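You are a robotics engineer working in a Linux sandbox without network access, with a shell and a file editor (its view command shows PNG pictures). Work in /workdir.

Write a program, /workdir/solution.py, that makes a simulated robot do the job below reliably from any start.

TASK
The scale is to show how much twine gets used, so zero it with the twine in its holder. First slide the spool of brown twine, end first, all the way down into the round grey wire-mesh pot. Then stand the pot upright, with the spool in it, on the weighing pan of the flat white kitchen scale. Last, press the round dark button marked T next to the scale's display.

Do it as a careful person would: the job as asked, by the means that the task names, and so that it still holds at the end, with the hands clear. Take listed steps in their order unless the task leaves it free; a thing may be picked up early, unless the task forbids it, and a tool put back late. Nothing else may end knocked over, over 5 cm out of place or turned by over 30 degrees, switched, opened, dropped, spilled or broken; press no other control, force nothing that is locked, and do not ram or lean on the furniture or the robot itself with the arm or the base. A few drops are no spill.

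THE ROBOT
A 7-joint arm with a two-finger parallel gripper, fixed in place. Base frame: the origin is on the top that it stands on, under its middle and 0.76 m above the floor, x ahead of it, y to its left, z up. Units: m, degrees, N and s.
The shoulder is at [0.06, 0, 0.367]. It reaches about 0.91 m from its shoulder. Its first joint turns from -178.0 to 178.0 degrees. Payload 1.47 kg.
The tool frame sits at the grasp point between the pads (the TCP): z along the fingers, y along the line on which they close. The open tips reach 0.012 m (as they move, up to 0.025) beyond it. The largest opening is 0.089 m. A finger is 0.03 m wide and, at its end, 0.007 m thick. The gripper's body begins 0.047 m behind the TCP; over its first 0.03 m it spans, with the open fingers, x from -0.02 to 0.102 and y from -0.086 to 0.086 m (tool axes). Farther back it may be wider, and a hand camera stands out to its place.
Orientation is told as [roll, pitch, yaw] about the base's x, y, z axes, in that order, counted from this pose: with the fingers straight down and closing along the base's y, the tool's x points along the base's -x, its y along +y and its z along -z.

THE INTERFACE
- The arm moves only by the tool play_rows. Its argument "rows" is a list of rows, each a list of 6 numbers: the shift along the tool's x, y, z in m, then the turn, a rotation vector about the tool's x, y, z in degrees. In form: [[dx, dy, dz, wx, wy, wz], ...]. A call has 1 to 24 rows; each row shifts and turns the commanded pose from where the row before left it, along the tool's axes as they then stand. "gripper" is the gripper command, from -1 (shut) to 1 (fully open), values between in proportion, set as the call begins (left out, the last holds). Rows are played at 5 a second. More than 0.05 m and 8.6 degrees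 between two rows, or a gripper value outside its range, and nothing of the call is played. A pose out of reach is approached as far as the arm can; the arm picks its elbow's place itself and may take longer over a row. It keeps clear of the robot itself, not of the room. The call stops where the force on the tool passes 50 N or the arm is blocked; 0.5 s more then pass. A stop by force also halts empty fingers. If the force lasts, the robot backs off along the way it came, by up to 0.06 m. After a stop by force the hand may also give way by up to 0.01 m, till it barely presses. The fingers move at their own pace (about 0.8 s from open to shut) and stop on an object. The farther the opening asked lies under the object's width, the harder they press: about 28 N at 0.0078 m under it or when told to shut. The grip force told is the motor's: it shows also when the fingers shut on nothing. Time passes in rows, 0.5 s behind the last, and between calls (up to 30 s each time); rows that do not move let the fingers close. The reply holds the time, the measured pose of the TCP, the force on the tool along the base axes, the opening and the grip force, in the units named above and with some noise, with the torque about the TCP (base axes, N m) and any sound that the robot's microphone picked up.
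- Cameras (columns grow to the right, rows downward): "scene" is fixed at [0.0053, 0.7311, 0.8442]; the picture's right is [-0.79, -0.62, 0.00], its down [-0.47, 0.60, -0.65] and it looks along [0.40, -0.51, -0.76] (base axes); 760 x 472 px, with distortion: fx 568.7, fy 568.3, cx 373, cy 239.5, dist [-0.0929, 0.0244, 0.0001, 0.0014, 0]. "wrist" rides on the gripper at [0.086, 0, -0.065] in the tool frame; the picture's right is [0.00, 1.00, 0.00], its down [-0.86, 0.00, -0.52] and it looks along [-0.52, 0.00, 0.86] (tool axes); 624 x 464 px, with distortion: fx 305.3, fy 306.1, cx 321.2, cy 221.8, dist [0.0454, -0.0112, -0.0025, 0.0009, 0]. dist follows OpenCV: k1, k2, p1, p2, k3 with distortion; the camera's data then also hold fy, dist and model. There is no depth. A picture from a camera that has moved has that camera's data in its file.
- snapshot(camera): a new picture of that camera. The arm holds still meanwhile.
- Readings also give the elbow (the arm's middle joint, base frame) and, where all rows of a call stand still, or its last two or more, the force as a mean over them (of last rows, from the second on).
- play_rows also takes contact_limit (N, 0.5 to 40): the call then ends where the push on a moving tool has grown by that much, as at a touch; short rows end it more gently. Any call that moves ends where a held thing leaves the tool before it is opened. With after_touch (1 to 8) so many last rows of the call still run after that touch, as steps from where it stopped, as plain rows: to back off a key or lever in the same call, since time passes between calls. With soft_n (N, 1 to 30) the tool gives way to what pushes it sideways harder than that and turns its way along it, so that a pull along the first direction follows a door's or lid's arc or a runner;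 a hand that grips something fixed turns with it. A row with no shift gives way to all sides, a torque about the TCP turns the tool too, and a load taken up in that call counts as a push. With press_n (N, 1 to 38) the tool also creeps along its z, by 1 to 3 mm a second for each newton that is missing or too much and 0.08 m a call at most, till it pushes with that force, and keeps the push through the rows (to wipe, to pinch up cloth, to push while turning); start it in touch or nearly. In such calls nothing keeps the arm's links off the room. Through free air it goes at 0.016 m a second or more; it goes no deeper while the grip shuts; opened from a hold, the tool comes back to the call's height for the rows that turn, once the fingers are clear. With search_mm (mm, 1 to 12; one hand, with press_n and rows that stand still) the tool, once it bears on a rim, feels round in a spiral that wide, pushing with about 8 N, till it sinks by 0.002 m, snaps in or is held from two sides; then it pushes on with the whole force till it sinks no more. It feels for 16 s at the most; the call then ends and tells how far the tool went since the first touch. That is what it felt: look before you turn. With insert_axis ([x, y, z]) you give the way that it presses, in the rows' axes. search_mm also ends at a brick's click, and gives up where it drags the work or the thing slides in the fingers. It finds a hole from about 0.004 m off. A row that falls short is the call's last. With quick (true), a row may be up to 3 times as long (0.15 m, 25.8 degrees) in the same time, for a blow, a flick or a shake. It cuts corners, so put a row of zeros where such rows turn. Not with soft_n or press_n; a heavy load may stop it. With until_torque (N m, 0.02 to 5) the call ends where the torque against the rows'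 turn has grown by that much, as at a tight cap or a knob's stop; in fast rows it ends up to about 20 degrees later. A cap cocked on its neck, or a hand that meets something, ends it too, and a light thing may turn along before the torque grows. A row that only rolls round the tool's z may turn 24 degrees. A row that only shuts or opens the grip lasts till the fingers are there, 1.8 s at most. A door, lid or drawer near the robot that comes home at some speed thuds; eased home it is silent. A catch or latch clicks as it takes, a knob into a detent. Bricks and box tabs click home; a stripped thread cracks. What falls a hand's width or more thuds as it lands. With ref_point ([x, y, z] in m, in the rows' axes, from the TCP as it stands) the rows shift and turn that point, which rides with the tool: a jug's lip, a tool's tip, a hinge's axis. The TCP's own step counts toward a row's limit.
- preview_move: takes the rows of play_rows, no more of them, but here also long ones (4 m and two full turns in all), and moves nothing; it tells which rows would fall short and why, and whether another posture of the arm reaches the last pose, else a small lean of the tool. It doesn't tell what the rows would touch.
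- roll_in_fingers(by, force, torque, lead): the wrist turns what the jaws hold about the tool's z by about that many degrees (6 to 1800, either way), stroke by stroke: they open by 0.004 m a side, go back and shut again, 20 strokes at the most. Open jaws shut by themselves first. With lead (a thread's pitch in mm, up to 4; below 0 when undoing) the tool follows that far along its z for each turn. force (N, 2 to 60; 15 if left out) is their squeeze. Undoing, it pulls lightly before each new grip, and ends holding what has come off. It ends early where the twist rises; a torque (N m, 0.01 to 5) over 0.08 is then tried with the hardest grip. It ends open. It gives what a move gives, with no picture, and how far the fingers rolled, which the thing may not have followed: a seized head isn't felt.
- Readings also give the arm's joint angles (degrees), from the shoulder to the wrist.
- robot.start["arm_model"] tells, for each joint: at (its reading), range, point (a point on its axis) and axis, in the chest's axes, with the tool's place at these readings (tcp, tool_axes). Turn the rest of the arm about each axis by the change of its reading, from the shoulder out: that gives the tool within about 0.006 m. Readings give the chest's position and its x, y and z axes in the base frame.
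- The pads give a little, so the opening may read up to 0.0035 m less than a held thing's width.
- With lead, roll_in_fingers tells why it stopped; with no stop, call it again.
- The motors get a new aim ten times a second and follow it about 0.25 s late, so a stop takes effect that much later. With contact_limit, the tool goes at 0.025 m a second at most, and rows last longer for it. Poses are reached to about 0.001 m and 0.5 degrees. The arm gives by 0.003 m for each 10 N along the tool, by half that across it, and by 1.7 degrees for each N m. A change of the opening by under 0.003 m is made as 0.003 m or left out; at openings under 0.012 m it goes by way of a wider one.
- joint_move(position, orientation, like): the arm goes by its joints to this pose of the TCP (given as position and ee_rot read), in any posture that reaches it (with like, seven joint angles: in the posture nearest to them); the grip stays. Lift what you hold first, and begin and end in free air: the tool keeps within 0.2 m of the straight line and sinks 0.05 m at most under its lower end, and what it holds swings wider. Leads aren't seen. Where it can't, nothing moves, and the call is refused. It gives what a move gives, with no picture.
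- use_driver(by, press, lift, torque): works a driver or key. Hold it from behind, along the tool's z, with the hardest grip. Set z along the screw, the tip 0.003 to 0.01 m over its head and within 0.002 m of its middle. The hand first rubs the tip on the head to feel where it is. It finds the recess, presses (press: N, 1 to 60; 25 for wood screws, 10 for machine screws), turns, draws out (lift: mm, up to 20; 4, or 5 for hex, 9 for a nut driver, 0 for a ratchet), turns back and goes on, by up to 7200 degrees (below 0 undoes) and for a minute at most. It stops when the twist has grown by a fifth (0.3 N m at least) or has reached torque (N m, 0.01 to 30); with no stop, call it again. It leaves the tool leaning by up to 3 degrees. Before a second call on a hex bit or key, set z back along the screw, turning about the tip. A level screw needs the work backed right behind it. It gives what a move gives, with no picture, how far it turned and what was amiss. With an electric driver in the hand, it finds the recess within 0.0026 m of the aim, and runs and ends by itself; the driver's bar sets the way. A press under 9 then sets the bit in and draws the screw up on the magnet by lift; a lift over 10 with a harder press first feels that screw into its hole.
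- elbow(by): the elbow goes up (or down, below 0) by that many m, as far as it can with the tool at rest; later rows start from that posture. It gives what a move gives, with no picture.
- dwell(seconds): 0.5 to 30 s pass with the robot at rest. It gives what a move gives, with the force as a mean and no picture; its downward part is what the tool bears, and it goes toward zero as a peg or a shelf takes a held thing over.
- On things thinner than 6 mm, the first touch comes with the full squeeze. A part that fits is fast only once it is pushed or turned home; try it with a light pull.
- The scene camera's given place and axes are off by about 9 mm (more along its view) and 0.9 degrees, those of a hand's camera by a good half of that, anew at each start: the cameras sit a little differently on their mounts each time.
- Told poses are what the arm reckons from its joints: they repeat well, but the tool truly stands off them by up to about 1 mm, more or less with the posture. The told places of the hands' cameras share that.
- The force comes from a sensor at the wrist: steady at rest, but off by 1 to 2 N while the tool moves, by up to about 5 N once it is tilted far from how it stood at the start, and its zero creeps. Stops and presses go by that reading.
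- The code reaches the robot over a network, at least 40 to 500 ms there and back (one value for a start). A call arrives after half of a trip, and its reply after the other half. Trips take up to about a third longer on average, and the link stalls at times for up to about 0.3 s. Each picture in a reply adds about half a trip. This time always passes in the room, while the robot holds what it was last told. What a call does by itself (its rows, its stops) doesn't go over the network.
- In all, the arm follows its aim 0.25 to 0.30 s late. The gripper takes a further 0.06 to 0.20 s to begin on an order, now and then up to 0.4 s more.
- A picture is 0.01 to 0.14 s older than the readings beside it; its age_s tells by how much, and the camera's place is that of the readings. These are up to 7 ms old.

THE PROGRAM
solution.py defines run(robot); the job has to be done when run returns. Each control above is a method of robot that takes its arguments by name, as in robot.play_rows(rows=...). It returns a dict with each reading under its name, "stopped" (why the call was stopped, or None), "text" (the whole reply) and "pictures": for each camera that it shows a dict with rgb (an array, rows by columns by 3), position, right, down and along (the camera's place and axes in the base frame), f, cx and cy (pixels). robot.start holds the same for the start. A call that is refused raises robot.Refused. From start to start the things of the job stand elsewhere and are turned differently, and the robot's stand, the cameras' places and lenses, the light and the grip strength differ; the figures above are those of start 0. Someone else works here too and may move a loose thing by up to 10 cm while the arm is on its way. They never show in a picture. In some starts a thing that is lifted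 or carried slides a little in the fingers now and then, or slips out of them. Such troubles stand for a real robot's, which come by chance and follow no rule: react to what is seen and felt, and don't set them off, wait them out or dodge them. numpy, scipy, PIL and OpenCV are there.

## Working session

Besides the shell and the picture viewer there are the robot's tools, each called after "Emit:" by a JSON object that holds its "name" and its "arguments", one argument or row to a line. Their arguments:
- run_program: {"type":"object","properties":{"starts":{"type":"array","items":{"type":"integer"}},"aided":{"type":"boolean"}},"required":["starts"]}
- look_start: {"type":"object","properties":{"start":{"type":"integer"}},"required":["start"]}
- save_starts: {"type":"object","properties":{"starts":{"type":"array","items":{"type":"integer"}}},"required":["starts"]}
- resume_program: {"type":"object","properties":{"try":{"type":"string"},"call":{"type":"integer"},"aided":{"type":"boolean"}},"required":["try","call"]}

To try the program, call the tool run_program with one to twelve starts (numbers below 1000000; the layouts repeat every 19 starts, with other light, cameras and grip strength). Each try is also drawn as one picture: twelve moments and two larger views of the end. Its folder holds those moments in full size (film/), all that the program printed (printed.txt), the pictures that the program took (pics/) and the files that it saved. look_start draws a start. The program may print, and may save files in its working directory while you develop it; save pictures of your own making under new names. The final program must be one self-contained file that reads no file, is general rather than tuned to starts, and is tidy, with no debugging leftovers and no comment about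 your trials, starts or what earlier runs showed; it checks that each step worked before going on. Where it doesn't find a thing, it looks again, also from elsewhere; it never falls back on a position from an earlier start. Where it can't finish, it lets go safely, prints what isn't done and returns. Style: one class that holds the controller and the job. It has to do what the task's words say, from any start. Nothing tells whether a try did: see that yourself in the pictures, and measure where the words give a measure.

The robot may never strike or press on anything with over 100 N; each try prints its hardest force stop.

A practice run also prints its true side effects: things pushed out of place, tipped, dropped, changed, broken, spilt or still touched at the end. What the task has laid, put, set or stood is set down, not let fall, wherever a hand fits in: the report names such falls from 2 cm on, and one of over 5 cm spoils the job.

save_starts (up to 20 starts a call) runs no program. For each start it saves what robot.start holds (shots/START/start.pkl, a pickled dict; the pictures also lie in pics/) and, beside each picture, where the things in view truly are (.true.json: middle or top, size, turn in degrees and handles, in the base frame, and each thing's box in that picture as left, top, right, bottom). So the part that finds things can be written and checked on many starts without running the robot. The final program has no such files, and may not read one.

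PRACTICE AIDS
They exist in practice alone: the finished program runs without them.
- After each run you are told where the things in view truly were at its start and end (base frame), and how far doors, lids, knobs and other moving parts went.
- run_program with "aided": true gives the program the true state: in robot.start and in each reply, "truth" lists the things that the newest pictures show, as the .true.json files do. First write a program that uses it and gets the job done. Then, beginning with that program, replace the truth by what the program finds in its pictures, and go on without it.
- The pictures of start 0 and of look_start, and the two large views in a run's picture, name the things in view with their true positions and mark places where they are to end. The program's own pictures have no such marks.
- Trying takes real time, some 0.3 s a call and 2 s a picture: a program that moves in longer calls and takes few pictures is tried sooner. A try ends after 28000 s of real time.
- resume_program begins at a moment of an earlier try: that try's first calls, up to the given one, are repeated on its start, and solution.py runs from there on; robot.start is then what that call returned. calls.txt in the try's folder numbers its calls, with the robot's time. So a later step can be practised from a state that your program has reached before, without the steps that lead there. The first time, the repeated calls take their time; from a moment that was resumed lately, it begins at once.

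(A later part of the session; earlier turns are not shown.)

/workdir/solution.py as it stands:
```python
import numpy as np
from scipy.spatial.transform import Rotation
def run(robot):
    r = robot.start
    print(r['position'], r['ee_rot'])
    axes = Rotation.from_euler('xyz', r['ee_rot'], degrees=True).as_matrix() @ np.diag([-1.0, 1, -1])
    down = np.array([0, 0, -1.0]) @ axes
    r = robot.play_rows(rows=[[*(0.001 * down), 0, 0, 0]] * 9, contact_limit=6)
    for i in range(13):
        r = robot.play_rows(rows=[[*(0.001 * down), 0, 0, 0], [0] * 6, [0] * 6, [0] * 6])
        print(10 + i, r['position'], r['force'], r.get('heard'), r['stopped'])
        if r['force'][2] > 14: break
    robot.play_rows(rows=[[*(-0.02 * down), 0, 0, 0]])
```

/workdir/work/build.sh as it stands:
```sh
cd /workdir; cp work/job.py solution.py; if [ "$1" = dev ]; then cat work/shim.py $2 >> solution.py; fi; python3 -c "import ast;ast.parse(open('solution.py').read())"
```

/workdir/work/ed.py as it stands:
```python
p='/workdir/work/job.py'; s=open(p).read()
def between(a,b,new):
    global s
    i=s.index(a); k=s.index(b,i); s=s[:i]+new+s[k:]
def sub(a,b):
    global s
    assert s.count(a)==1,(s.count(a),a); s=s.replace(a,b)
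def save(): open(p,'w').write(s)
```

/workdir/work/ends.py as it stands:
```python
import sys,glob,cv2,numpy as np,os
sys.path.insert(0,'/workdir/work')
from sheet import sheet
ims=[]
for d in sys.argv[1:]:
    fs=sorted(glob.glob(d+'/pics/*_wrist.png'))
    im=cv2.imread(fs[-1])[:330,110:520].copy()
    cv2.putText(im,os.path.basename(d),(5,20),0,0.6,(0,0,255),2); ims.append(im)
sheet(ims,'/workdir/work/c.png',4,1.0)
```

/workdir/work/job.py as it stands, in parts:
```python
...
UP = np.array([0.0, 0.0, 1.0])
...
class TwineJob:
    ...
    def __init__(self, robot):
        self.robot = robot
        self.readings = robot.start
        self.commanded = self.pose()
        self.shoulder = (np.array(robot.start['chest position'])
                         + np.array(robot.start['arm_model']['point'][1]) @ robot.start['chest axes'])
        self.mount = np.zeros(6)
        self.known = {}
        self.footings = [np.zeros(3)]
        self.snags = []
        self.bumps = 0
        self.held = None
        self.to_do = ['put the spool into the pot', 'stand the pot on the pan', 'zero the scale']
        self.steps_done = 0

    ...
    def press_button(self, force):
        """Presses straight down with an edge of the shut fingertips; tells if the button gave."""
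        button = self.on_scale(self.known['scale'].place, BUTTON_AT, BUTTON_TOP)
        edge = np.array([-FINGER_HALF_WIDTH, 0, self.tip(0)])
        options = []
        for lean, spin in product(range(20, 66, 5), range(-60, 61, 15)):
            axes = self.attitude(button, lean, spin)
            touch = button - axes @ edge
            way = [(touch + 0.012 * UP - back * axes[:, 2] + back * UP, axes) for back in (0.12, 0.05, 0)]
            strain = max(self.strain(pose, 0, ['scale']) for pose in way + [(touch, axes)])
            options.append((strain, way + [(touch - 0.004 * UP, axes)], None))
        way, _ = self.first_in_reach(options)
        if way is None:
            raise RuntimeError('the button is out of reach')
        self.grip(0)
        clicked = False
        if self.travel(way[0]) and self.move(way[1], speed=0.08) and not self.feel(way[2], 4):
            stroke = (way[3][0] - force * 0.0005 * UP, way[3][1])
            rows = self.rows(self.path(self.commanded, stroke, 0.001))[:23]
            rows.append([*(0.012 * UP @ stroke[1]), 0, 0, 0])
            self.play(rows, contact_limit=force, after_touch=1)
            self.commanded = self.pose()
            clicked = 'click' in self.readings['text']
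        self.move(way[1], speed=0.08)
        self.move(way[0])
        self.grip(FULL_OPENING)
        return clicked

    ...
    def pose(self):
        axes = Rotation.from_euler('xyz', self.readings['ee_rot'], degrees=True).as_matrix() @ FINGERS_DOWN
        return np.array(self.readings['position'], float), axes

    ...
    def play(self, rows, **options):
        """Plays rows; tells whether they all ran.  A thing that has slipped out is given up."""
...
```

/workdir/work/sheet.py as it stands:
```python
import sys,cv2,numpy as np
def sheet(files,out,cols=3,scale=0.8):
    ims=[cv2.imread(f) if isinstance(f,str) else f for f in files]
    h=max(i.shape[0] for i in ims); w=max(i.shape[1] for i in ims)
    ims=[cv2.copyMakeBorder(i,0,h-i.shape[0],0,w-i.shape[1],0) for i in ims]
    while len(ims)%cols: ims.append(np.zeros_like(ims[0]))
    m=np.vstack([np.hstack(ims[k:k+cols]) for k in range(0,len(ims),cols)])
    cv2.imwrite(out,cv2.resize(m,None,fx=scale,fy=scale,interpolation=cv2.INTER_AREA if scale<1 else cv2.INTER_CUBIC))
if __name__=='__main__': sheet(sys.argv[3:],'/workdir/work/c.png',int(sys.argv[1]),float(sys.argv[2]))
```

Emit:
{"name": "resume_program", "arguments": {
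  "try": "028_start1000",
  "call": 62
}}

```text
start 1000: the program ran to its end; ended at 126 s after 15 calls; force stops 0; side effects: none; picture: runs/029_start1000/film.png
truly, at the start (base frame, m): cord spool middle [0.424, 0.309, 0.056], turned -80.0 degrees; pen pot middle [0.26, 0.344, 0.049], turned 42.0 degrees; kitchen scale pan top [0.547, 0.572, 0.018], turned 45.0 degrees; kitchen scale tare button middle [0.659, 0.537, 0.019], slid to -0.0 (shut 0.0, open 0.002); green and white spare braid middle [0.318, 0.537, 0.003], its own corners [[0.505, 0.704, 0.003], [0.485, 0.724, 0.003], [0.132, 0.37, 0.003], [0.151, 0.351, 0.003]], 100% lying open; length of red ribbon middle [0.294, 0.583, 0.0], its own corners [[0.432, 0.728, 0.0], [0.422, 0.737, 0.0], [0.157, 0.437, 0.0], [0.167, 0.428, 0.0]], 100% lying open; length of white cord middle [0.232, 0.614, 0.002]; clothes peg middle [0.16, 0.666, 0.005], turned -175.0 degrees; peg jaw middle [0.155, 0.672, 0.005], turned to -0.0 degrees (shut 0.0, open 14.0); kitchen scale middle [0.559, 0.559, 0.009], turned 45.0 degrees; red and white braid middle [-0.153, 0.359, 0.087], its own corners [[-0.073, 0.212, 0.003], [-0.047, 0.223, 0.003], [-0.204, 0.44, 0.03], [-0.223, 0.419, 0.029]], 63% lying open
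truly, at the end (base frame, m): cord spool middle [0.545, 0.571, 0.078], turned -70.0 degrees; pen pot middle [0.547, 0.57, 0.067], turned 32.0 degrees; kitchen scale pan top [0.547, 0.572, 0.018], turned 45.0 degrees; kitchen scale tare button middle [0.659, 0.537, 0.019], slid to -0.0 (shut 0.0, open 0.002); kitchen scale middle [0.559, 0.559, 0.009], turned 45.0 degrees; green and white spare braid middle [0.318, 0.537, 0.003], its own corners [[0.505, 0.704, 0.003], [0.485, 0.724, 0.003], [0.132, 0.37, 0.003], [0.151, 0.351, 0.003]], 100% lying open; length of red ribbon middle [0.294, 0.583, 0.0], its own corners [[0.432, 0.728, 0.0], [0.422, 0.737, 0.0], [0.157, 0.437, 0.0], [0.167, 0.428, 0.0]], 100% lying open; length of white cord middle [0.232, 0.614, 0.002]
truly, parts that move: kitchen scale tare button slides from 0 (shut) to 2 (open) mm: -0 at the start, -0 to 2 on the way, -0 at the end; peg jaw turns from 0 (shut) to 14 (open) degrees: -0 at the start, -0 to -0 on the way, -0 at the end; peg jaw turns from 0 (shut) to 14 (open) degrees: -0 at the start, -0 to -0 on the way, -0 at the end; peg jaw turns from 0 (shut) to 14 (open) degrees: -0 at the start, -0 to -0 on the way, -0 at the end
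[0.6577, 0.5327, 0.0624] [-0.1, 40.4, -123.0]
10 [0.6581, 0.5325, 0.0532] [0.2, 0.3, 0.3] None None
11 [0.6582, 0.5325, 0.0521] [0.3, 0.1, 0.4] None None
12 [0.6583, 0.5327, 0.0511] [0.3, 0.1, 0.6] None None
13 [0.6582, 0.5327, 0.0502] [0.4, 0.3, 0.3] None None
14 [0.6582, 0.5327, 0.0492] [0.2, 0.3, 0.2] None None
15 [0.6582, 0.5326, 0.0482] [0.2, 0.2, 0.2] None None
16 [0.6582, 0.5325, 0.047] [0.0, 0.2, 0.2] None None
17 [0.6581, 0.5332, 0.046] [0.6, -0.5, 1.7] click None
18 [0.6581, 0.5331, 0.045] [0.0, -0.1, 2.7] None None
19 [0.6581, 0.5331, 0.0449] [-0.9, -0.8, 3.8] None None
20 [0.6582, 0.5332, 0.0449] [-1.6, -1.6, 5.2] None None
21 [0.6584, 0.5333, 0.0448] [-2.1, -1.8, 6.3] None None
22 [0.6584, 0.5334, 0.0448] [-2.1, -1.9, 6.3] None None
```

```bash
cd /workdir/work; python3 - <<'E'
from ed import *
sub('''way + [(touch - 0.004 * UP, axes)], None))''','''way + [(touch - 0.008 * UP, axes)], None))''')
between('''            stroke = (way[3][0] - force''','''            self.commanded = self.pose()
            clicked''','''            upward = np.r_[UP @ way[2][1], 0, 0, 0]
            stroke = 0.020 + 0.0008 * force
            self.play([-stroke / 23 * upward] * 23 + [0.012 * upward], contact_limit=force, after_touch=1)
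''')
save()
E
sed -n '/def press_button/,/def let_go/p' job.py; cp job.py job_v7.py; bash build.sh dev
```

```text
    def press_button(self, force):
        """Presses straight down with an edge of the shut fingertips; tells if the button gave."""
        button = self.on_scale(self.known['scale'].place, BUTTON_AT, BUTTON_TOP)
        edge = np.array([-FINGER_HALF_WIDTH, 0, self.tip(0)])
        options = []
        for lean, spin in product(range(20, 66, 5), range(-60, 61, 15)):
            axes = self.attitude(button, lean, spin)
            touch = button - axes @ edge
            way = [(touch + 0.012 * UP - back * axes[:, 2] + back * UP, axes) for back in (0.12, 0.05, 0)]
            strain = max(self.strain(pose, 0, ['scale']) for pose in way + [(touch, axes)])
            options.append((strain, way + [(touch - 0.008 * UP, axes)], None))
        way, _ = self.first_in_reach(options)
        if way is None:
            raise RuntimeError('the button is out of reach')
        self.grip(0)
        clicked = False
        if self.travel(way[0]) and self.move(way[1], speed=0.08) and not self.feel(way[2], 4):
            upward = np.r_[UP @ way[2][1], 0, 0, 0]
            stroke = 0.020 + 0.0008 * force
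            self.play([-stroke / 23 * upward] * 23 + [0.012 * upward], contact_limit=force, after_touch=1)
            self.commanded = self.pose()
            clicked = 'click' in self.readings['text']
        self.move(way[1], speed=0.08)
        self.move(way[0])
        self.grip(FULL_OPENING)
        return clicked

    def let_go_safely(self):
```

Emit:
{"name": "run_program", "arguments": {
  "starts": [2000,2001,2002,2003,2004,2005,2006,2007,2008,2009,2010,2011]
}}

```text
start 2000: the program ran to its end; ended at 145 s after 69 calls; force stops 0; side effects: none; picture: runs/030_start2000/film.png
truly, at the start (base frame, m): cord spool middle [0.429, 0.32, 0.056], turned -62.0 degrees; pen pot middle [0.297, 0.359, 0.049], turned 7.0 degrees; kitchen scale pan top [0.497, 0.522, 0.018], turned 45.0 degrees; kitchen scale tare button middle [0.609, 0.487, 0.019], slid to -0.0 (shut 0.0, open 0.002); kitchen scale middle [0.509, 0.509, 0.009], turned 45.0 degrees
truly, at the end (base frame, m): cord spool middle [0.493, 0.523, 0.078], turned -54.0 degrees; pen pot middle [0.496, 0.521, 0.067], turned -3.0 degrees; kitchen scale tare button middle [0.609, 0.487, 0.019], slid to -0.0 (shut 0.0, open 0.002); kitchen scale middle [0.509, 0.509, 0.009], turned 45.0 degrees; green and white spare braid middle [0.318, 0.537, 0.003], its own corners [[0.505, 0.704, 0.003], [0.485, 0.724, 0.003], [0.132, 0.37, 0.003], [0.151, 0.351, 0.003]], 100% lying open; length of red ribbon middle [0.294, 0.583, 0.0], its own corners [[0.432, 0.728, 0.0], [0.422, 0.737, 0.0], [0.157, 0.437, 0.0], [0.167, 0.428, 0.0]], 100% lying open; length of white cord middle [0.232, 0.614, 0.002]; clothes peg middle [0.16, 0.666, 0.005], turned -175.0 degrees; peg jaw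 middle [0.155, 0.672, 0.005], turned to -0.0 degrees (shut 0.0, open 14.0)
truly, parts that move: kitchen scale tare button slides from 0 (shut) to 2 (open) mm: -0 at the start, -0 to -0 on the way, -0 at the end; peg jaw turns from 0 (shut) to 14 (open) degrees: -0 at the start, -0 to -0 on the way, -0 at the end
Done: the spool is in the pot, the pot is on the pan, and the scale is zeroed.

start 2001: the program ran to its end; ended at 124 s after 71 calls; force stops 0; side effects: none; picture: runs/030_start2001/film.png
truly, at the start (base frame, m): cord spool middle [0.429, -0.149, 0.056], turned -17.0 degrees; pen pot middle [0.375, -0.314, 0.049], turned 173.0 degrees; kitchen scale pan top [0.51, -0.484, 0.018], turned -45.0 degrees; kitchen scale tare button middle [0.475, -0.597, 0.019], slid to -0.0 (shut 0.0, open 0.002); red and white braid middle [0.429, 0.082, 0.087], its own corners [[0.283, 0.002, 0.003], [0.294, -0.024, 0.003], [0.511, 0.133, 0.03], [0.49, 0.152, 0.029]], 63% lying open; green and white spare braid middle [0.608, -0.389, 0.003], its own corners [[0.775, -0.576, 0.003], [0.795, -0.556, 0.003], [0.441, -0.202, 0.003], [0.421, -0.222, 0.003]], 100% lying open; unfinished rope basket middle [0.43, 0.131, 0.089], turned 137.0 degrees; kitchen scale middle [0.497, -0.497, 0.009], turned -45.0 degrees; flat-back pearl middle [0.657, -0.053, 0.006], turned -45.0 degrees; length of red ribbon middle [0.653, -0.365, 0.0], its own corners [[0.799, -0.502, 0.0], [0.808, -0.492, 0.0], [0.508, -0.227, 0.0], [0.499, -0.237, 0.0]], 100% lying open; length of white cord middle [0.685, -0.303, 0.002]; flat-back pearl middle [0.692, -0.071, 0.006], turned -45.0 degrees; flat-back pearl middle [0.709, -0.109, 0.006], turned -45.0 degrees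; ribbon rose middle [0.674, -0.019, 0.01], turned 49.0 degrees; clothes peg middle [0.736, -0.23, 0.005], turned 95.0 degrees; ribbon rose middle [0.699, -0.033, 0.01], turned 62.0 degrees
truly, at the end (base frame, m): cord spool middle [0.51, -0.482, 0.078], turned -49.0 degrees; pen pot middle [0.511, -0.482, 0.067], turned 166.0 degrees; kitchen scale pan top [0.51, -0.484, 0.018], turned -45.0 degrees; kitchen scale tare button middle [0.475, -0.597, 0.019], slid to -0.0 (shut 0.0, open 0.002); kitchen scale middle [0.497, -0.497, 0.009], turned -45.0 degrees; green and white spare braid middle [0.608, -0.389, 0.003], its own corners [[0.775, -0.576, 0.003], [0.795, -0.556, 0.003], [0.441, -0.202, 0.003], [0.421, -0.222, 0.003]], 100% lying open; length of red ribbon middle [0.653, -0.365, 0.0], its own corners [[0.799, -0.502, 0.0], [0.808, -0.492, 0.0], [0.508, -0.227, 0.0], [0.499, -0.237, 0.0]], 100% lying open; length of white cord middle [0.685, -0.303, 0.002]; clothes peg middle [0.736, -0.23, 0.005], turned 95.0 degrees; peg jaw middle [0.743, -0.225, 0.005], turned to -0.0 degrees (shut 0.0, open 14.0)
truly, parts that move: kitchen scale tare button slides from 0 (shut) to 2 (open) mm: -0 at the start, -0 to -0 on the way, -0 at the end; peg jaw turns from 0 (shut) to 14 (open) degrees: -0 at the start, -0 to -0 on the way, -0 at the end; loaded glue stick slides from 0 (shut) to 100 (open) mm: 0 at the start, 0 to 0 on the way, 0 at the end; peg jaw turns from 0 (shut) to 14 (open) degrees: -0 at the start, -0 to -0 on the way, -0 at the end; peg jaw turns from 0 (shut) to 14 (open) degrees: -0 at the start, -0 to -0 on the way, -0 at the end
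Done: the spool is in the pot, the pot is on the pan, and the scale is zeroed.

start 2002: the program ran to its end; ended at 162 s after 88 calls; force stops 0; side effects: none; picture: runs/030_start2002/film.png
truly, at the start (base frame, m): cord spool middle [0.282, -0.088, 0.056], turned -31.0 degrees; pen pot middle [0.386, -0.092, 0.049], turned -99.0 degrees; kitchen scale pan top [0.749, 0.018, 0.018], turned 0.0 degrees; kitchen scale tare button middle [0.804, -0.086, 0.019], slid to -0.0 (shut 0.0, open 0.002)
truly, at the end (base frame, m): cord spool middle [0.747, 0.018, 0.078], turned -7.0 degrees; pen pot middle [0.748, 0.019, 0.067], turned -73.0 degrees; kitchen scale tare button middle [0.804, -0.086, 0.019], slid to -0.0 (shut 0.0, open 0.002); kitchen scale middle [0.749, 0.0, 0.009], turned 0.0 degrees; green and white spare braid middle [0.605, 0.155, 0.003], its own corners [[0.855, 0.141, 0.003], [0.855, 0.169, 0.003], [0.355, 0.169, 0.003], [0.355, 0.141, 0.003]], 100% lying open; length of red ribbon middle [0.62, 0.204, 0.0], its own corners [[0.82, 0.21, 0.0], [0.819, 0.223, 0.0], [0.42, 0.198, 0.0], [0.421, 0.185, 0.0]], 100% lying open; length of white cord middle [0.598, 0.27, 0.002]; clothes peg middle [0.583, 0.358, 0.005], turned 140.0 degrees; peg jaw middle [0.584, 0.366, 0.005], turned to -0.0 degrees (shut 0.0, open 14.0)
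truly, parts that move: kitchen scale tare button slides from 0 (shut) to 2 (open) mm: -0 at the start, -0 to -0 on the way, -0 at the end; peg jaw turns from 0 (shut) to 14 (open) degrees: -0 at the start, -0 to -0 on the way, -0 at the end; peg jaw turns from 0 (shut) to 14 (open) degrees: -0 at the start, -0 to -0 on the way, -0 at the end; peg jaw turns from 0 (shut) to 14 (open) degrees: -0 at the start, -0 to -0 on the way, -0 at the end
Done: the spool is in the pot, the pot is on the pan, and the scale is zeroed.

start 2003: the program ran to its end; ended at 167 s after 85 calls; force stops 0; side effects: none; picture: runs/030_start2003/film.png
truly, at the start (base frame, m): cord spool middle [0.315, -0.344, 0.056], turned -142.0 degrees; pen pot middle [0.468, -0.348, 0.049], turned 134.0 degrees; kitchen scale pan top [0.577, -0.551, 0.018], turned -45.0 degrees; kitchen scale tare button middle [0.542, -0.663, 0.019], slid to -0.0 (shut 0.0, open 0.002)
truly, at the end (base frame, m): cord spool middle [0.574, -0.551, 0.078], turned -162.0 degrees; pen pot middle [0.577, -0.55, 0.067], turned 120.0 degrees; kitchen scale pan top [0.577, -0.551, 0.018], turned -45.0 degrees; kitchen scale tare button middle [0.542, -0.663, 0.019], slid to -0.0 (shut 0.0, open 0.002); kitchen scale middle [0.564, -0.563, 0.009], turned -45.0 degrees; green and white spare braid middle [0.608, -0.389, 0.003], its own corners [[0.775, -0.575, 0.003], [0.795, -0.555, 0.003], [0.441, -0.202, 0.003], [0.422, -0.222, 0.003]], 100% lying open; length of red ribbon middle [0.654, -0.365, 0.0], its own corners [[0.799, -0.502, 0.0], [0.808, -0.492, 0.0], [0.508, -0.227, 0.0], [0.499, -0.237, 0.0]], 100% lying open; length of white cord middle [0.685, -0.303, 0.002]; clothes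 peg middle [0.736, -0.23, 0.005], turned 95.0 degrees; peg jaw middle [0.743, -0.225, 0.005], turned to -0.0 degrees (shut 0.0, open 14.0)
truly, parts that move: kitchen scale tare button slides from 0 (shut) to 2 (open) mm: -0 at the start, -0 to -0 on the way, -0 at the end; peg jaw turns from 0 (shut) to 14 (open) degrees: -0 at the start, -0 to -0 on the way, -0 at the end
Done: the spool is in the pot, the pot is on the pan, and the scale is zeroed.

start 2004: the program ran to its end; ended at 126 s after 72 calls; force stops 0; side effects: none; picture: runs/030_start2004/film.png
truly, at the start (base frame, m): cord spool middle [0.279, 0.351, 0.056], turned 94.0 degrees; pen pot middle [0.361, 0.27, 0.049], turned -3.0 degrees; kitchen scale pan top [0.546, 0.571, 0.018], turned 45.0 degrees; kitchen scale tare button middle [0.658, 0.537, 0.019], slid to -0.0 (shut 0.0, open 0.002)
truly, at the end (base frame, m): cord spool middle [0.548, 0.572, 0.078], turned 64.0 degrees; pen pot middle [0.547, 0.571, 0.067], turned 4.0 degrees; kitchen scale pan top [0.546, 0.571, 0.018], turned 45.0 degrees; kitchen scale tare button middle [0.658, 0.537, 0.019], slid to -0.0 (shut 0.0, open 0.002); kitchen scale middle [0.559, 0.558, 0.009], turned 45.0 degrees; green and white spare braid middle [0.318, 0.537, 0.003], its own corners [[0.505, 0.704, 0.003], [0.485, 0.724, 0.003], [0.132, 0.37, 0.003], [0.151, 0.351, 0.003]], 100% lying open; length of red ribbon middle [0.294, 0.583, 0.0], its own corners [[0.432, 0.728, 0.0], [0.422, 0.737, 0.0], [0.157, 0.437, 0.0], [0.167, 0.428, 0.0]], 100% lying open; length of white cord middle [0.232, 0.614, 0.002]
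truly, parts that move: kitchen scale tare button slides from 0 (shut) to 2 (open) mm: -0 at the start, -0 to -0 on the way, -0 at the end; peg jaw turns from 0 (shut) to 14 (open) degrees: -0 at the start, -0 to -0 on the way, -0 at the end; peg jaw turns from 0 (shut) to 14 (open) degrees: -0 at the start, -0 to -0 on the way, -0 at the end; peg jaw turns from 0 (shut) to 14 (open) degrees: -0 at the start, -0 to -0 on the way, -0 at the end
Done: the spool is in the pot, the pot is on the pan, and the scale is zeroed.

start 2005: the program ran to its end; ended at 134 s after 70 calls; force stops 0; side effects: none; picture: runs/030_start2005/film.png
truly, at the start (base frame, m): cord spool middle [0.232, 0.017, 0.056], turned -49.0 degrees; pen pot middle [0.581, -0.011, 0.049], turned -95.0 degrees; kitchen scale pan top [0.805, 0.018, 0.018], turned 0.0 degrees; kitchen scale tare button middle [0.86, -0.086, 0.019], slid to -0.0 (shut 0.0, open 0.002)
truly, at the end (base frame, m): cord spool middle [0.807, 0.018, 0.078], turned -60.0 degrees; pen pot middle [0.806, 0.018, 0.067], turned -94.0 degrees; kitchen scale pan top [0.805, 0.018, 0.018], turned 0.0 degrees; kitchen scale tare button middle [0.86, -0.086, 0.019], slid to -0.0 (shut 0.0, open 0.002); kitchen scale middle [0.805, 0.0, 0.009], turned 0.0 degrees; green and white spare braid middle [0.805, 0.155, 0.003], its own corners [[1.055, 0.141, 0.003], [1.055, 0.169, 0.003], [0.555, 0.169, 0.003], [0.555, 0.141, 0.003]], 100% lying open; length of red ribbon middle [0.82, 0.204, 0.0], its own corners [[1.02, 0.21, 0.0], [1.019, 0.223, 0.0], [0.62, 0.198, 0.0], [0.621, 0.185, 0.0]], 100% lying open; length of white cord middle [0.798, 0.27, 0.002]; clothes peg middle [0.783, 0.358, 0.005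], turned 140.0 degrees; peg jaw middle [0.784, 0.366, 0.005], turned to -0.0 degrees (shut 0.0, open 14.0)
truly, parts that move: kitchen scale tare button slides from 0 (shut) to 2 (open) mm: -0 at the start, -0 to -0 on the way, -0 at the end; loaded glue stick slides from 0 (shut) to 100 (open) mm: 0 at the start, 0 to 0 on the way, 0 at the end; glue gun switch slides from 0 (shut) to 7 (open) mm: 7 at the start, 7 to 7 on the way, 7 at the end; glue gun trigger turns from 0 (shut) to 22 (open) degrees: -0 at the start, -0 to -0 on the way, -0 at the end; wire stand turns from 0 (shut) to 70 (open) degrees: -0 at the start, -0 to -0 on the way, -0 at the end; peg jaw turns from 0 (shut) to 14 (open) degrees: -0 at the start, -0 to -0 on the way, -0 at the end; peg jaw turns from 0 (shut) to 14 (open) degrees: -0 at the start, -0 to -0 on the way, -0 at the end; peg jaw turns from 0 (shut) to 14 (open) degrees: -0 at the start, -0 to -0 on the way, -0 at the end
Done: the spool is in the pot, the pot is on the pan, and the scale is zeroed.

start 2006: the program ran to its end; ended at 126 s after 68 calls; force stops 0; side effects: none; picture: runs/030_start2006/film.png
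truly, at the start (base frame, m): cord spool middle [0.343, -0.159, 0.056], turned 158.0 degrees; pen pot middle [0.155, -0.264, 0.049], turned 100.0 degrees; kitchen scale pan top [0.518, -0.493, 0.018], turned -45.0 degrees; kitchen scale tare button middle [0.484, -0.605, 0.019], slid to -0.0 (shut 0.0, open 0.002); red and white braid middle [0.465, 0.047, 0.087], its own corners [[0.318, -0.033, 0.003], [0.329, -0.059, 0.003], [0.546, 0.098, 0.03], [0.525, 0.117, 0.029]], 63% lying open; unfinished rope basket middle [0.465, 0.096, 0.089], turned 137.0 degrees; loaded glue stick middle [0.247, 0.133, 0.113], slid to 0.0 (shut 0.0, open 0.1); flat-back pearl middle [0.692, -0.088, 0.006], turned -45.0 degrees; ribbon rose middle [0.709, -0.054, 0.01], turned 49.0 degrees; flat-back pearl middle [0.728, -0.107, 0.006], turned -45.0 degrees; cord offcut middle [0.302, 0.112, 0.002], turned -45.0 degrees; ribbon rose middle [0.735, -0.069, 0.01], turned 62.0 degrees; flat-back pearl middle [0.744, -0.144, 0.006], turned -45.0 degrees; glue gun middle [0.278, 0.153, 0.066], turned -45.0 degrees; cord offcut middle [0.346, 0.16, 0.003], turned -45.0 degrees; flat-back pearl middle [0.767, -0.152, 0.006], turned -45.0 degrees
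truly, at the end (base frame, m): cord spool middle [0.519, -0.495, 0.078], turned 135.0 degrees; pen pot middle [0.518, -0.494, 0.067], turned 118.0 degrees; kitchen scale tare button middle [0.484, -0.605, 0.019], slid to -0.0 (shut 0.0, open 0.002); kitchen scale middle [0.506, -0.506, 0.009], turned -45.0 degrees; green and white spare braid middle [0.643, -0.424, 0.003], its own corners [[0.81, -0.611, 0.003], [0.83, -0.591, 0.003], [0.477, -0.238, 0.003], [0.457, -0.257, 0.003]], 100% lying open; length of red ribbon middle [0.689, -0.4, 0.0], its own corners [[0.834, -0.538, 0.0], [0.843, -0.528, 0.0], [0.543, -0.263, 0.0], [0.535, -0.273, 0.0]], 100% lying open; length of white cord middle [0.72, -0.338, 0.002]; clothes peg middle [0.772, -0.266, 0.005], turned 95.0 degrees; peg jaw middle [0.778, -0.26, 0.005], turned to -0.0 degrees (shut 0.0, open 14.0)
truly, parts that move: kitchen scale tare button slides from 0 (shut) to 2 (open) mm: -0 at the start, -0 to -0 on the way, -0 at the end; loaded glue stick slides from 0 (shut) to 100 (open) mm: 0 at the start, 0 to 0 on the way, 0 at the end; glue gun trigger turns from 0 (shut) to 22 (open) degrees: -0 at the start, -0 to -0 on the way, -0 at the end; feed collar slides from 0 (shut) to 6 (open) mm: -0 at the start, -0 to -0 on the way, -0 at the end; wire stand turns from 0 (shut) to 70 (open) degrees: -0 at the start, -0 to -0 on the way, -0 at the end; peg jaw turns from 0 (shut) to 14 (open) degrees: -0 at the start, -0 to -0 on the way, -0 at the end; peg jaw turns from 0 (shut) to 14 (open) degrees: -0 at the start, -0 to -0 on the way, -0 at the end; peg jaw turns from 0 (shut) to 14 (open) degrees: -0 at the start, -0 to -0 on the way, -0 at the end
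Done: the spool is in the pot, the pot is on the pan, and the scale is zeroed.

start 2007: the program ran to its end; ended at 139 s after 68 calls; force stops 0; side effects: none; picture: runs/030_start2007/film.png
truly, at the start (base frame, m): cord spool middle [0.424, 0.309, 0.056], turned -80.0 degrees; pen pot middle [0.26, 0.344, 0.049], turned 42.0 degrees; kitchen scale pan top [0.547, 0.572, 0.018], turned 45.0 degrees; kitchen scale tare button middle [0.659, 0.537, 0.019], slid to -0.0 (shut 0.0, open 0.002); length of white cord middle [0.232, 0.614, 0.002]; green and white spare braid middle [0.318, 0.537, 0.003], its own corners [[0.505, 0.704, 0.003], [0.485, 0.724, 0.003], [0.132, 0.37, 0.003], [0.151, 0.351, 0.003]], 100% lying open; length of red ribbon middle [0.294, 0.583, 0.0], its own corners [[0.432, 0.728, 0.0], [0.422, 0.737, 0.0], [0.157, 0.437, 0.0], [0.167, 0.428, 0.0]], 100% lying open; flat-back pearl middle [0.038, 0.638, 0.006], turned 45.0 degrees; clothes peg middle [0.16, 0.666, 0.005], turned -175.0 degrees; red and white braid middle [-0.153, 0.359, 0.087], its own corners [[-0.073, 0.212, 0.003], [-0.047, 0.223, 0.003], [-0.204, 0.44, 0.03], [-0.223, 0.419, 0.029]], 63% lying open; peg jaw middle [0.155, 0.672, 0.005], turned to -0.0 degrees (shut 0.0, open 14.0); flat-back pearl middle [0.046, 0.661, 0.006], turned 45.0 degrees; flat-back pearl middle [0.078, 0.676, 0.006], turned 45.0 degrees; ribbon rose middle [-0.051, 0.603, 0.01], turned 139.0 degrees; ribbon rose middle [-0.037, 0.629, 0.01], turned 152.0 degrees; ribbon rose middle [-0.006, 0.663, 0.01], turned 78.0 degrees
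truly, at the end (base frame, m): cord spool middle [0.546, 0.568, 0.078], turned -70.0 degrees; pen pot middle [0.547, 0.57, 0.067], turned 32.0 degrees; kitchen scale tare button middle [0.659, 0.537, 0.019], slid to -0.0 (shut 0.0, open 0.002); kitchen scale middle [0.559, 0.559, 0.009], turned 45.0 degrees; green and white spare braid middle [0.318, 0.537, 0.003], its own corners [[0.505, 0.704, 0.003], [0.485, 0.724, 0.003], [0.132, 0.37, 0.003], [0.151, 0.351, 0.003]], 100% lying open; length of red ribbon middle [0.294, 0.583, 0.0], its own corners [[0.432, 0.728, 0.0], [0.422, 0.737, 0.0], [0.157, 0.437, 0.0], [0.167, 0.428, 0.0]], 100% lying open; length of white cord middle [0.232, 0.614, 0.002]
truly, parts that move: kitchen scale tare button slides from 0 (shut) to 2 (open) mm: -0 at the start, -0 to -0 on the way, -0 at the end; peg jaw turns from 0 (shut) to 14 (open) degrees: -0 at the start, -0 to -0 on the way, -0 at the end; peg jaw turns from 0 (shut) to 14 (open) degrees: -0 at the start, -0 to -0 on the way, -0 at the end; peg jaw turns from 0 (shut) to 14 (open) degrees: -0 at the start, -0 to -0 on the way, -0 at the end
Done: the spool is in the pot, the pot is on the pan, and the scale is zeroed.

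start 2008: the program ran to its end; ended at 154 s after 70 calls; force stops 0; side effects: none; picture: runs/030_start2008/film.png
truly, at the start (base frame, m): cord spool middle [0.258, 0.06, 0.056], turned 165.0 degrees; pen pot middle [0.323, 0.16, 0.049], turned 47.0 degrees; kitchen scale pan top [0.544, 0.498, 0.018], turned 45.0 degrees; kitchen scale tare button middle [0.656, 0.464, 0.019], slid to -0.0 (shut 0.0, open 0.002)
truly, at the end (base frame, m): cord spool middle [0.545, 0.498, 0.078], turned -169.0 degrees; pen pot middle [0.543, 0.499, 0.067], turned 63.0 degrees; kitchen scale tare button middle [0.656, 0.464, 0.019], slid to -0.0 (shut 0.0, open 0.002); kitchen scale middle [0.557, 0.486, 0.009], turned 45.0 degrees; green and white spare braid middle [0.53, 0.679, 0.003], its own corners [[0.717, 0.846, 0.003], [0.697, 0.865, 0.003], [0.344, 0.512, 0.003], [0.364, 0.492, 0.003]], 100% lying open; length of red ribbon middle [0.506, 0.724, 0.0], its own corners [[0.644, 0.869, 0.0], [0.634, 0.878, 0.0], [0.369, 0.579, 0.0], [0.379, 0.57, 0.0]], 100% lying open; length of white cord middle [0.444, 0.755, 0.002]; clothes peg middle [0.372, 0.807, 0.005], turned -175.0 degrees; peg jaw middle [0.367, 0.813, 0.005], turned to -0.0 degrees (shut 0.0, open 14.0)
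truly, parts that move: kitchen scale tare button slides from 0 (shut) to 2 (open) mm: -0 at the start, -0 to -0 on the way, -0 at the end; loaded glue stick slides from 0 (shut) to 100 (open) mm: 0 at the start, 0 to 0 on the way, 0 at the end; glue gun switch slides from 0 (shut) to 7 (open) mm: 7 at the start, 7 to 7 on the way, 7 at the end; peg jaw turns from 0 (shut) to 14 (open) degrees: -0 at the start, -0 to -0 on the way, -0 at the end; peg jaw turns from 0 (shut) to 14 (open) degrees: -0 at the start, -0 to -0 on the way, -0 at the end; peg jaw turns from 0 (shut) to 14 (open) degrees: -0 at the start, -0 to -0 on the way, -0 at the end
Done: the spool is in the pot, the pot is on the pan, and the scale is zeroed.

start 2009: the program ran to its end; ended at 140 s after 68 calls; force stops 0; side effects: none; picture: runs/030_start2009/film.png
truly, at the start (base frame, m): cord spool middle [0.195, 0.195, 0.056], turned 77.0 degrees; pen pot middle [0.354, 0.424, 0.049], turned 4.0 degrees; kitchen scale pan top [0.55, 0.575, 0.018], turned 45.0 degrees; kitchen scale tare button middle [0.663, 0.541, 0.019], slid to -0.0 (shut 0.0, open 0.002)
truly, at the end (base frame, m): cord spool middle [0.552, 0.576, 0.078], turned 92.0 degrees; pen pot middle [0.551, 0.575, 0.067], turned -6.0 degrees; kitchen scale pan top [0.55, 0.575, 0.018], turned 45.0 degrees; kitchen scale tare button middle [0.663, 0.541, 0.019], slid to -0.0 (shut 0.0, open 0.002); kitchen scale middle [0.563, 0.563, 0.009], turned 45.0 degrees; green and white spare braid middle [0.318, 0.537, 0.003], its own corners [[0.505, 0.704, 0.003], [0.485, 0.724, 0.003], [0.132, 0.37, 0.003], [0.151, 0.351, 0.003]], 100% lying open; length of red ribbon middle [0.294, 0.583, 0.0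], its own corners [[0.432, 0.728, 0.0], [0.422, 0.737, 0.0], [0.157, 0.437, 0.0], [0.167, 0.428, 0.0]], 100% lying open; length of white cord middle [0.232, 0.614, 0.002]
truly, parts that move: kitchen scale tare button slides from 0 (shut) to 2 (open) mm: -0 at the start, -0 to -0 on the way, -0 at the end; peg jaw turns from 0 (shut) to 14 (open) degrees: -0 at the start, -0 to -0 on the way, -0 at the end; peg jaw turns from 0 (shut) to 14 (open) degrees: -0 at the start, -0 to -0 on the way, -0 at the end; peg jaw turns from 0 (shut) to 14 (open) degrees: -0 at the start, -0 to -0 on the way, -0 at the end
Done: the spool is in the pot, the pot is on the pan, and the scale is zeroed.

start 2010: the program ran to its end; ended at 197 s after 108 calls; force stops 0; side effects: none; picture: runs/030_start2010/film.png
truly, at the start (base frame, m): cord spool middle [0.151, -0.213, 0.056], turned 60.0 degrees; pen pot middle [0.455, -0.394, 0.049], turned -159.0 degrees; kitchen scale pan top [0.567, -0.541, 0.018], turned -45.0 degrees; kitchen scale tare button middle [0.532, -0.653, 0.019], slid to -0.0 (shut 0.0, open 0.002); red and white braid middle [0.571, -0.059, 0.087], its own corners [[0.425, -0.139, 0.003], [0.435, -0.165, 0.003], [0.652, -0.008, 0.03], [0.631, 0.011, 0.029]], 63% lying open; unfinished rope basket middle [0.571, -0.01, 0.089], turned 137.0 degrees; loaded glue stick middle [0.353, 0.027, 0.113], slid to 0.0 (shut 0.0, open 0.1); cord offcut middle [0.397, -0.002, 0.002], turned -45.0 degrees; cord offcut middle [0.408, 0.006, 0.002], turned -45.0 degrees; glue gun middle [0.384, 0.047, 0.066], turned -45.0 degrees; cord offcut middle [0.452, 0.054, 0.003], turned -45.0 degrees; kitchen scale middle [0.554, -0.553, 0.009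], turned -45.0 degrees; ribbon scrap middle [0.431, 0.093, 0.0], its own corners [[0.42, 0.09, 0.0], [0.429, 0.081, 0.0], [0.443, 0.095, 0.0], [0.433, 0.104, 0.0]], 100% lying open; flat-back pearl middle [0.798, -0.194, 0.006], turned -45.0 degrees; ribbon rose middle [0.815, -0.16, 0.01], turned 49.0 degrees; flat-back pearl middle [0.834, -0.213, 0.006], turned -45.0 degrees
truly, at the end (base frame, m): cord spool middle [0.566, -0.54, 0.078], turned 28.0 degrees; pen pot middle [0.566, -0.54, 0.067], turned -166.0 degrees; kitchen scale pan top [0.567, -0.541, 0.018], turned -45.0 degrees; kitchen scale tare button middle [0.532, -0.653, 0.019], slid to -0.0 (shut 0.0, open 0.002); kitchen scale middle [0.554, -0.553, 0.009], turned -45.0 degrees; green and white spare braid middle [0.75, -0.53, 0.003], its own corners [[0.917, -0.717, 0.003], [0.936, -0.697, 0.003], [0.583, -0.343, 0.003], [0.563, -0.363, 0.003]], 100% lying open; length of red ribbon middle [0.795, -0.506, 0.0], its own corners [[0.94, -0.643, 0.0], [0.949, -0.633, 0.0], [0.65, -0.369, 0.0], [0.641, -0.378, 0.0]], 100% lying open; length of white cord middle [0.826, -0.444, 0.002]; clothes peg middle [0.878, -0.371, 0.005], turned 95.0 degrees; peg jaw middle [0.884, -0.366, 0.005], turned to -0.0 degrees (shut 0.0, open 14.0)
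truly, parts that move: kitchen scale tare button slides from 0 (shut) to 2 (open) mm: -0 at the start, -0 to -0 on the way, -0 at the end; loaded glue stick slides from 0 (shut) to 100 (open) mm: 0 at the start, 0 to 0 on the way, 0 at the end; glue gun switch slides from 0 (shut) to 7 (open) mm: 7 at the start, 7 to 7 on the way, 7 at the end; wire stand turns from 0 (shut) to 70 (open) degrees: -0 at the start, -0 to -0 on the way, -0 at the end; peg jaw turns from 0 (shut) to 14 (open) degrees: -0 at the start, -0 to -0 on the way, -0 at the end; glue gun trigger turns from 0 (shut) to 22 (open) degrees: -0 at the start, -0 to -0 on the way, -0 at the end; peg jaw turns from 0 (shut) to 14 (open) degrees: -0 at the start, -0 to -0 on the way, -0 at the end; peg jaw turns from 0 (shut) to 14 (open) degrees: -0 at the start, -0 to -0 on the way, -0 at the end
Done: the spool is in the pot, the pot is on the pan, and the scale is zeroed.

start 2011: the program ran to its end; ended at 132 s after 71 calls; force stops 0; side effects: none; picture: runs/030_start2011/film.png
truly, at the start (base frame, m): cord spool middle [0.021, 0.567, 0.056], turned -1.0 degrees; pen pot middle [0.064, 0.284, 0.049], turned -20.0 degrees; kitchen scale pan top [-0.018, 0.735, 0.018], turned 90.0 degrees; kitchen scale tare button middle [0.086, 0.79, 0.019], slid to -0.0 (shut 0.0, open 0.002); green and white spare braid middle [-0.155, 0.605, 0.003], its own corners [[-0.141, 0.855, 0.003], [-0.169, 0.855, 0.003], [-0.169, 0.355, 0.003], [-0.141, 0.355, 0.003]], 100% lying open; length of red ribbon middle [-0.204, 0.62, 0.0], its own corners [[-0.21, 0.82, 0.0], [-0.223, 0.819, 0.0], [-0.199, 0.42, 0.0], [-0.185, 0.421, 0.0]], 100% lying open; length of white cord middle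 [-0.27, 0.598, 0.002]; kitchen scale middle [0.0, 0.735, 0.009], turned 90.0 degrees; clothes peg middle [-0.358, 0.583, 0.005], turned -130.0 degrees; peg jaw middle [-0.366, 0.584, 0.005], turned to -0.0 degrees (shut 0.0, open 14.0)
truly, at the end (base frame, m): cord spool middle [-0.015, 0.737, 0.078], turned -27.0 degrees; pen pot middle [-0.016, 0.736, 0.067], turned -44.0 degrees; kitchen scale tare button middle [0.086, 0.79, 0.019], slid to -0.0 (shut 0.0, open 0.002); kitchen scale middle [0.0, 0.735, 0.009], turned 90.0 degrees; green and white spare braid middle [-0.155, 0.605, 0.003], its own corners [[-0.141, 0.855, 0.003], [-0.169, 0.855, 0.003], [-0.169, 0.355, 0.003], [-0.141, 0.355, 0.003]], 100% lying open; length of red ribbon middle [-0.204, 0.62, 0.0], its own corners [[-0.21, 0.82, 0.0], [-0.223, 0.819, 0.0], [-0.199, 0.42, 0.0], [-0.185, 0.421, 0.0]], 100% lying open; length of white cord middle [-0.27, 0.598, 0.002]; clothes peg middle [-0.358, 0.583, 0.005], turned -130.0 degrees; peg jaw middle [-0.366, 0.584, 0.005], turned to -0.0 degrees (shut 0.0, open 14.0)
truly, parts that move: kitchen scale tare button slides from 0 (shut) to 2 (open) mm: -0 at the start, -0 to -0 on the way, -0 at the end; peg jaw turns from 0 (shut) to 14 (open) degrees: -0 at the start, -0 to -0 on the way, -0 at the end; loaded glue stick slides from 0 (shut) to 100 (open) mm: 0 at the start, 0 to 0 on the way, 0 at the end; peg jaw turns from 0 (shut) to 14 (open) degrees: -0 at the start, -0 to -0 on the way, -0 at the end; peg jaw turns from 0 (shut) to 14 (open) degrees: -0 at the start, -0 to -0 on the way, -0 at the end
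Done: the spool is in the pot, the pot is on the pan, and the scale is zeroed.
```

```bash
cd /workdir; python3 work/ev.py runs/030_*; for d in runs/030_*; do grep -B6 press_button $d/out.txt | grep -E 'click|stopped' | awk '{print $4,$5,$6}' | tr '\n' ' '; grep -B6 press_button $d/out.txt | grep -E 'click|stopped' | sed 's/.*\] //' | cut -c1-90; done; python3 work/ends.py runs/030_*
```

```text
030_start2000 P cal W P S plan0/-1,0 st0.99 held past.80 slideT P in.87 plan0/3,0 st0.65 down P in.87 W click v displT P in.87
030_start2001 P cal W P S plan0/2,0 st0.99 held past.75 slideT P in.88 plan0/5,0 st0.57 down P in.84 W click v displT P in.84
030_start2002 P cal W P in.31(z0.92) S plan-10/2,0 st0.98 SLIP carryF P in.26(z0.8) S plan-10/3,0 st0.98 held past.82 slideT P in.89 plan0/-4,0 st0.57 down P in.86 W click v displT P in.86
030_start2003 P cal W P S plan0/4,0 st0.99 held past.78 slideT P in.85 plan15/1,0 st0.64 SLIP carryF P in.80 plan15/2,0 st0.63 down P in.93 W click v displT P in.92
030_start2004 P cal W P S plan0/22,0 st0.98 held past.74 slideT P in.87 plan15/-2,0 st0.62 down P in.87 W click v displT P in.87
030_start2005 P cal W P S plan-25/4,0 st1.0 held past.70 slideT P in.87 plan15/1,0 st0.57 down P in.89 W click v displT P in.90
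030_start2006 P cal W P S plan0/0,0 st0.99 held past.77 slideT P in.85 plan0/0,0 st0.46 down P in.83 W click v displT P in.83
030_start2007 P cal W P S plan0/0,0 st1.0 held past.80 slideT P in.88 plan15/0,0 st0.61 down P in.93 W click v displT P in.91
030_start2008 P cal W P in.29(z0.74) S plan-15/3,0 st0.98 held past.79 held past.80 slideT P in.85 plan5/-1,0 st0.57 down P in.91 W click v displT P in.90
030_start2009 P cal W P S plan-10/-25,0 st0.99 held past.81 slideT P in.83 plan15/5,0 st0.59 down P in.93 W click v displT P in.94
030_start2010 P cal W P S plan-10/-3,0 st0.01 pickF P S(z0.0) planNone/ ~pv plan55/47,-31 st0.98 again(z0.0) st0.89 down P S plan0/1,0 st0.98 held past.82 slideT P in.85 plan10/5,0 st0.52 down P in.95 W click v displT P in.95
030_start2011 P cal W P S plan0/-4,0 st0.99 held past.79 slideT P in.82 plan5/31,0 st0.57 down P in.83 W click v displT P in.83
[0.6083, 0.4885, 0.0583]  click
[0.4765, -0.5969, 0.0578]  click
[0.8059, -0.0845, 0.0581]  click
[0.5353, -0.6569, 0.0575]  click
[0.6557, 0.5312, 0.0608]  click
[0.8544, -0.0874, 0.0588]  click
[0.4858, -0.6056, 0.0594]  click
[0.6542, 0.5323, 0.0582]  click
[0.6554, 0.4631, 0.059]  click
[0.6595, 0.5371, 0.0593]  click
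[0.5235, -0.6502, 0.0571]  click
[0.0884, 0.7874, 0.0584]  click
```

View /workdir/work/c.png

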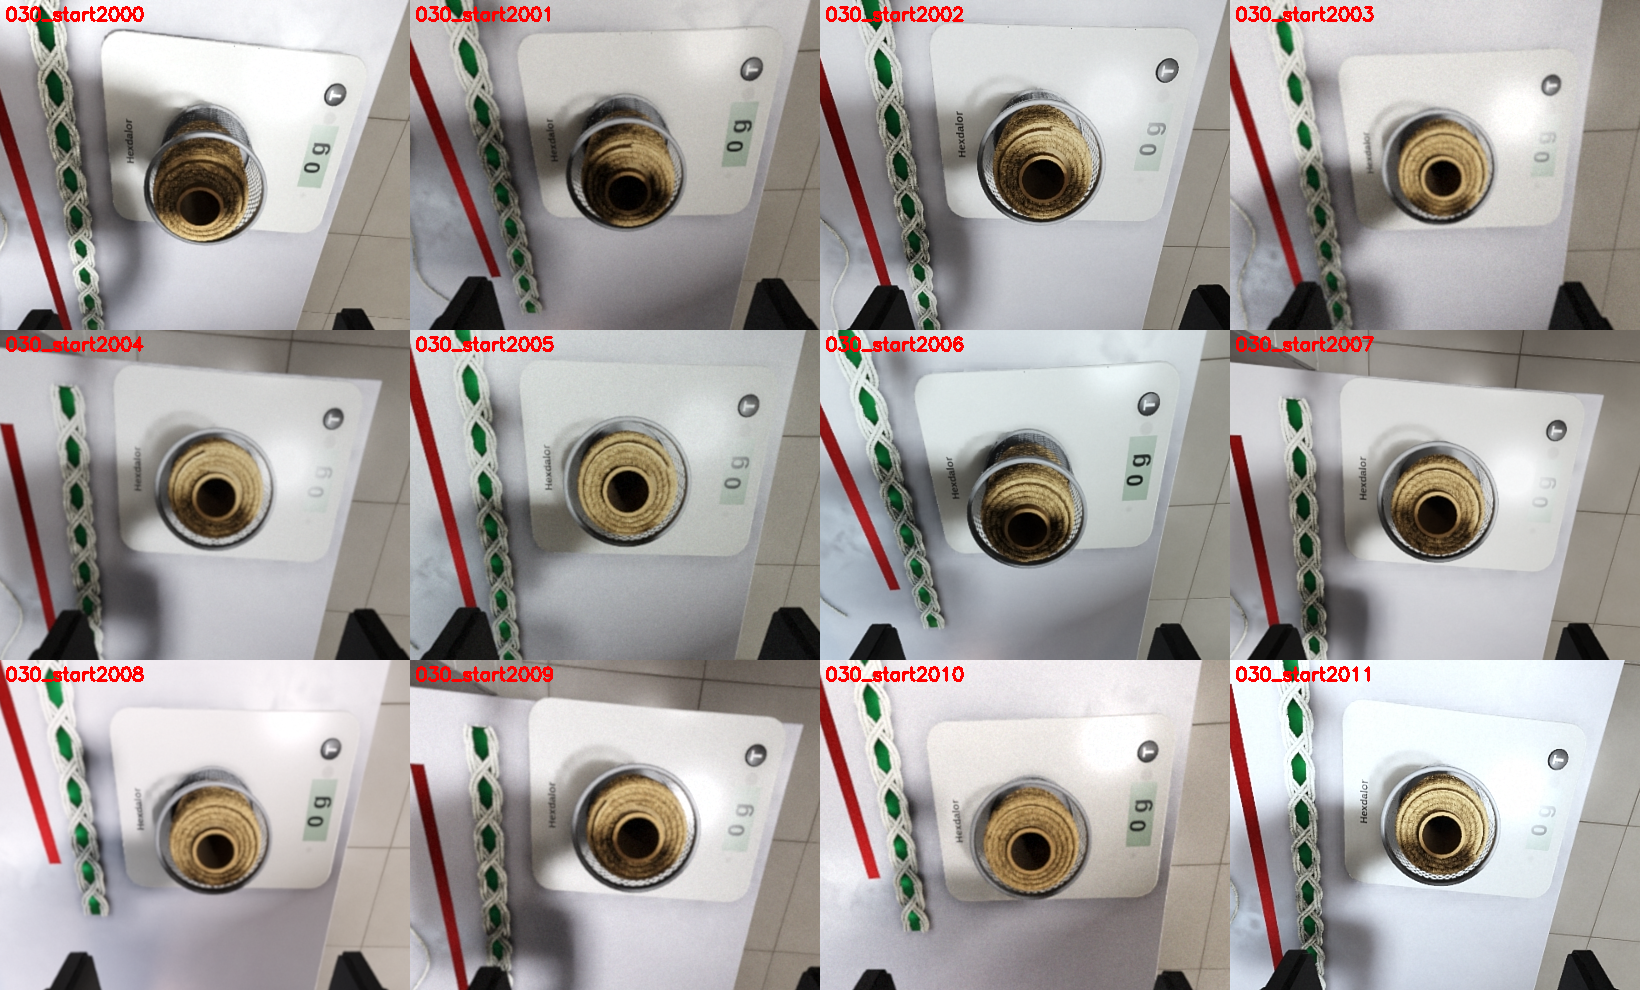

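```bash
cd /workdir; bash work/build.sh; cmp solution.py work/job.py && echo clean; grep -nE 'truth|open\(|pickle|import' solution.py; awk 'length>120' solution.py | wc -l; python3 -m pyflakes solution.py 2>&1 | head -3; grep -c dwell solution.py
```

```text
clean
7:from itertools import product
8:from types import SimpleNamespace as Record
10:import cv2
11:import numpy as np
12:from scipy.ndimage import maximum_filter
13:from scipy.optimize import least_squares, minimize
14:from scipy.spatial.transform import Rotation
0
python3.13: No module named pyflakes
1
```

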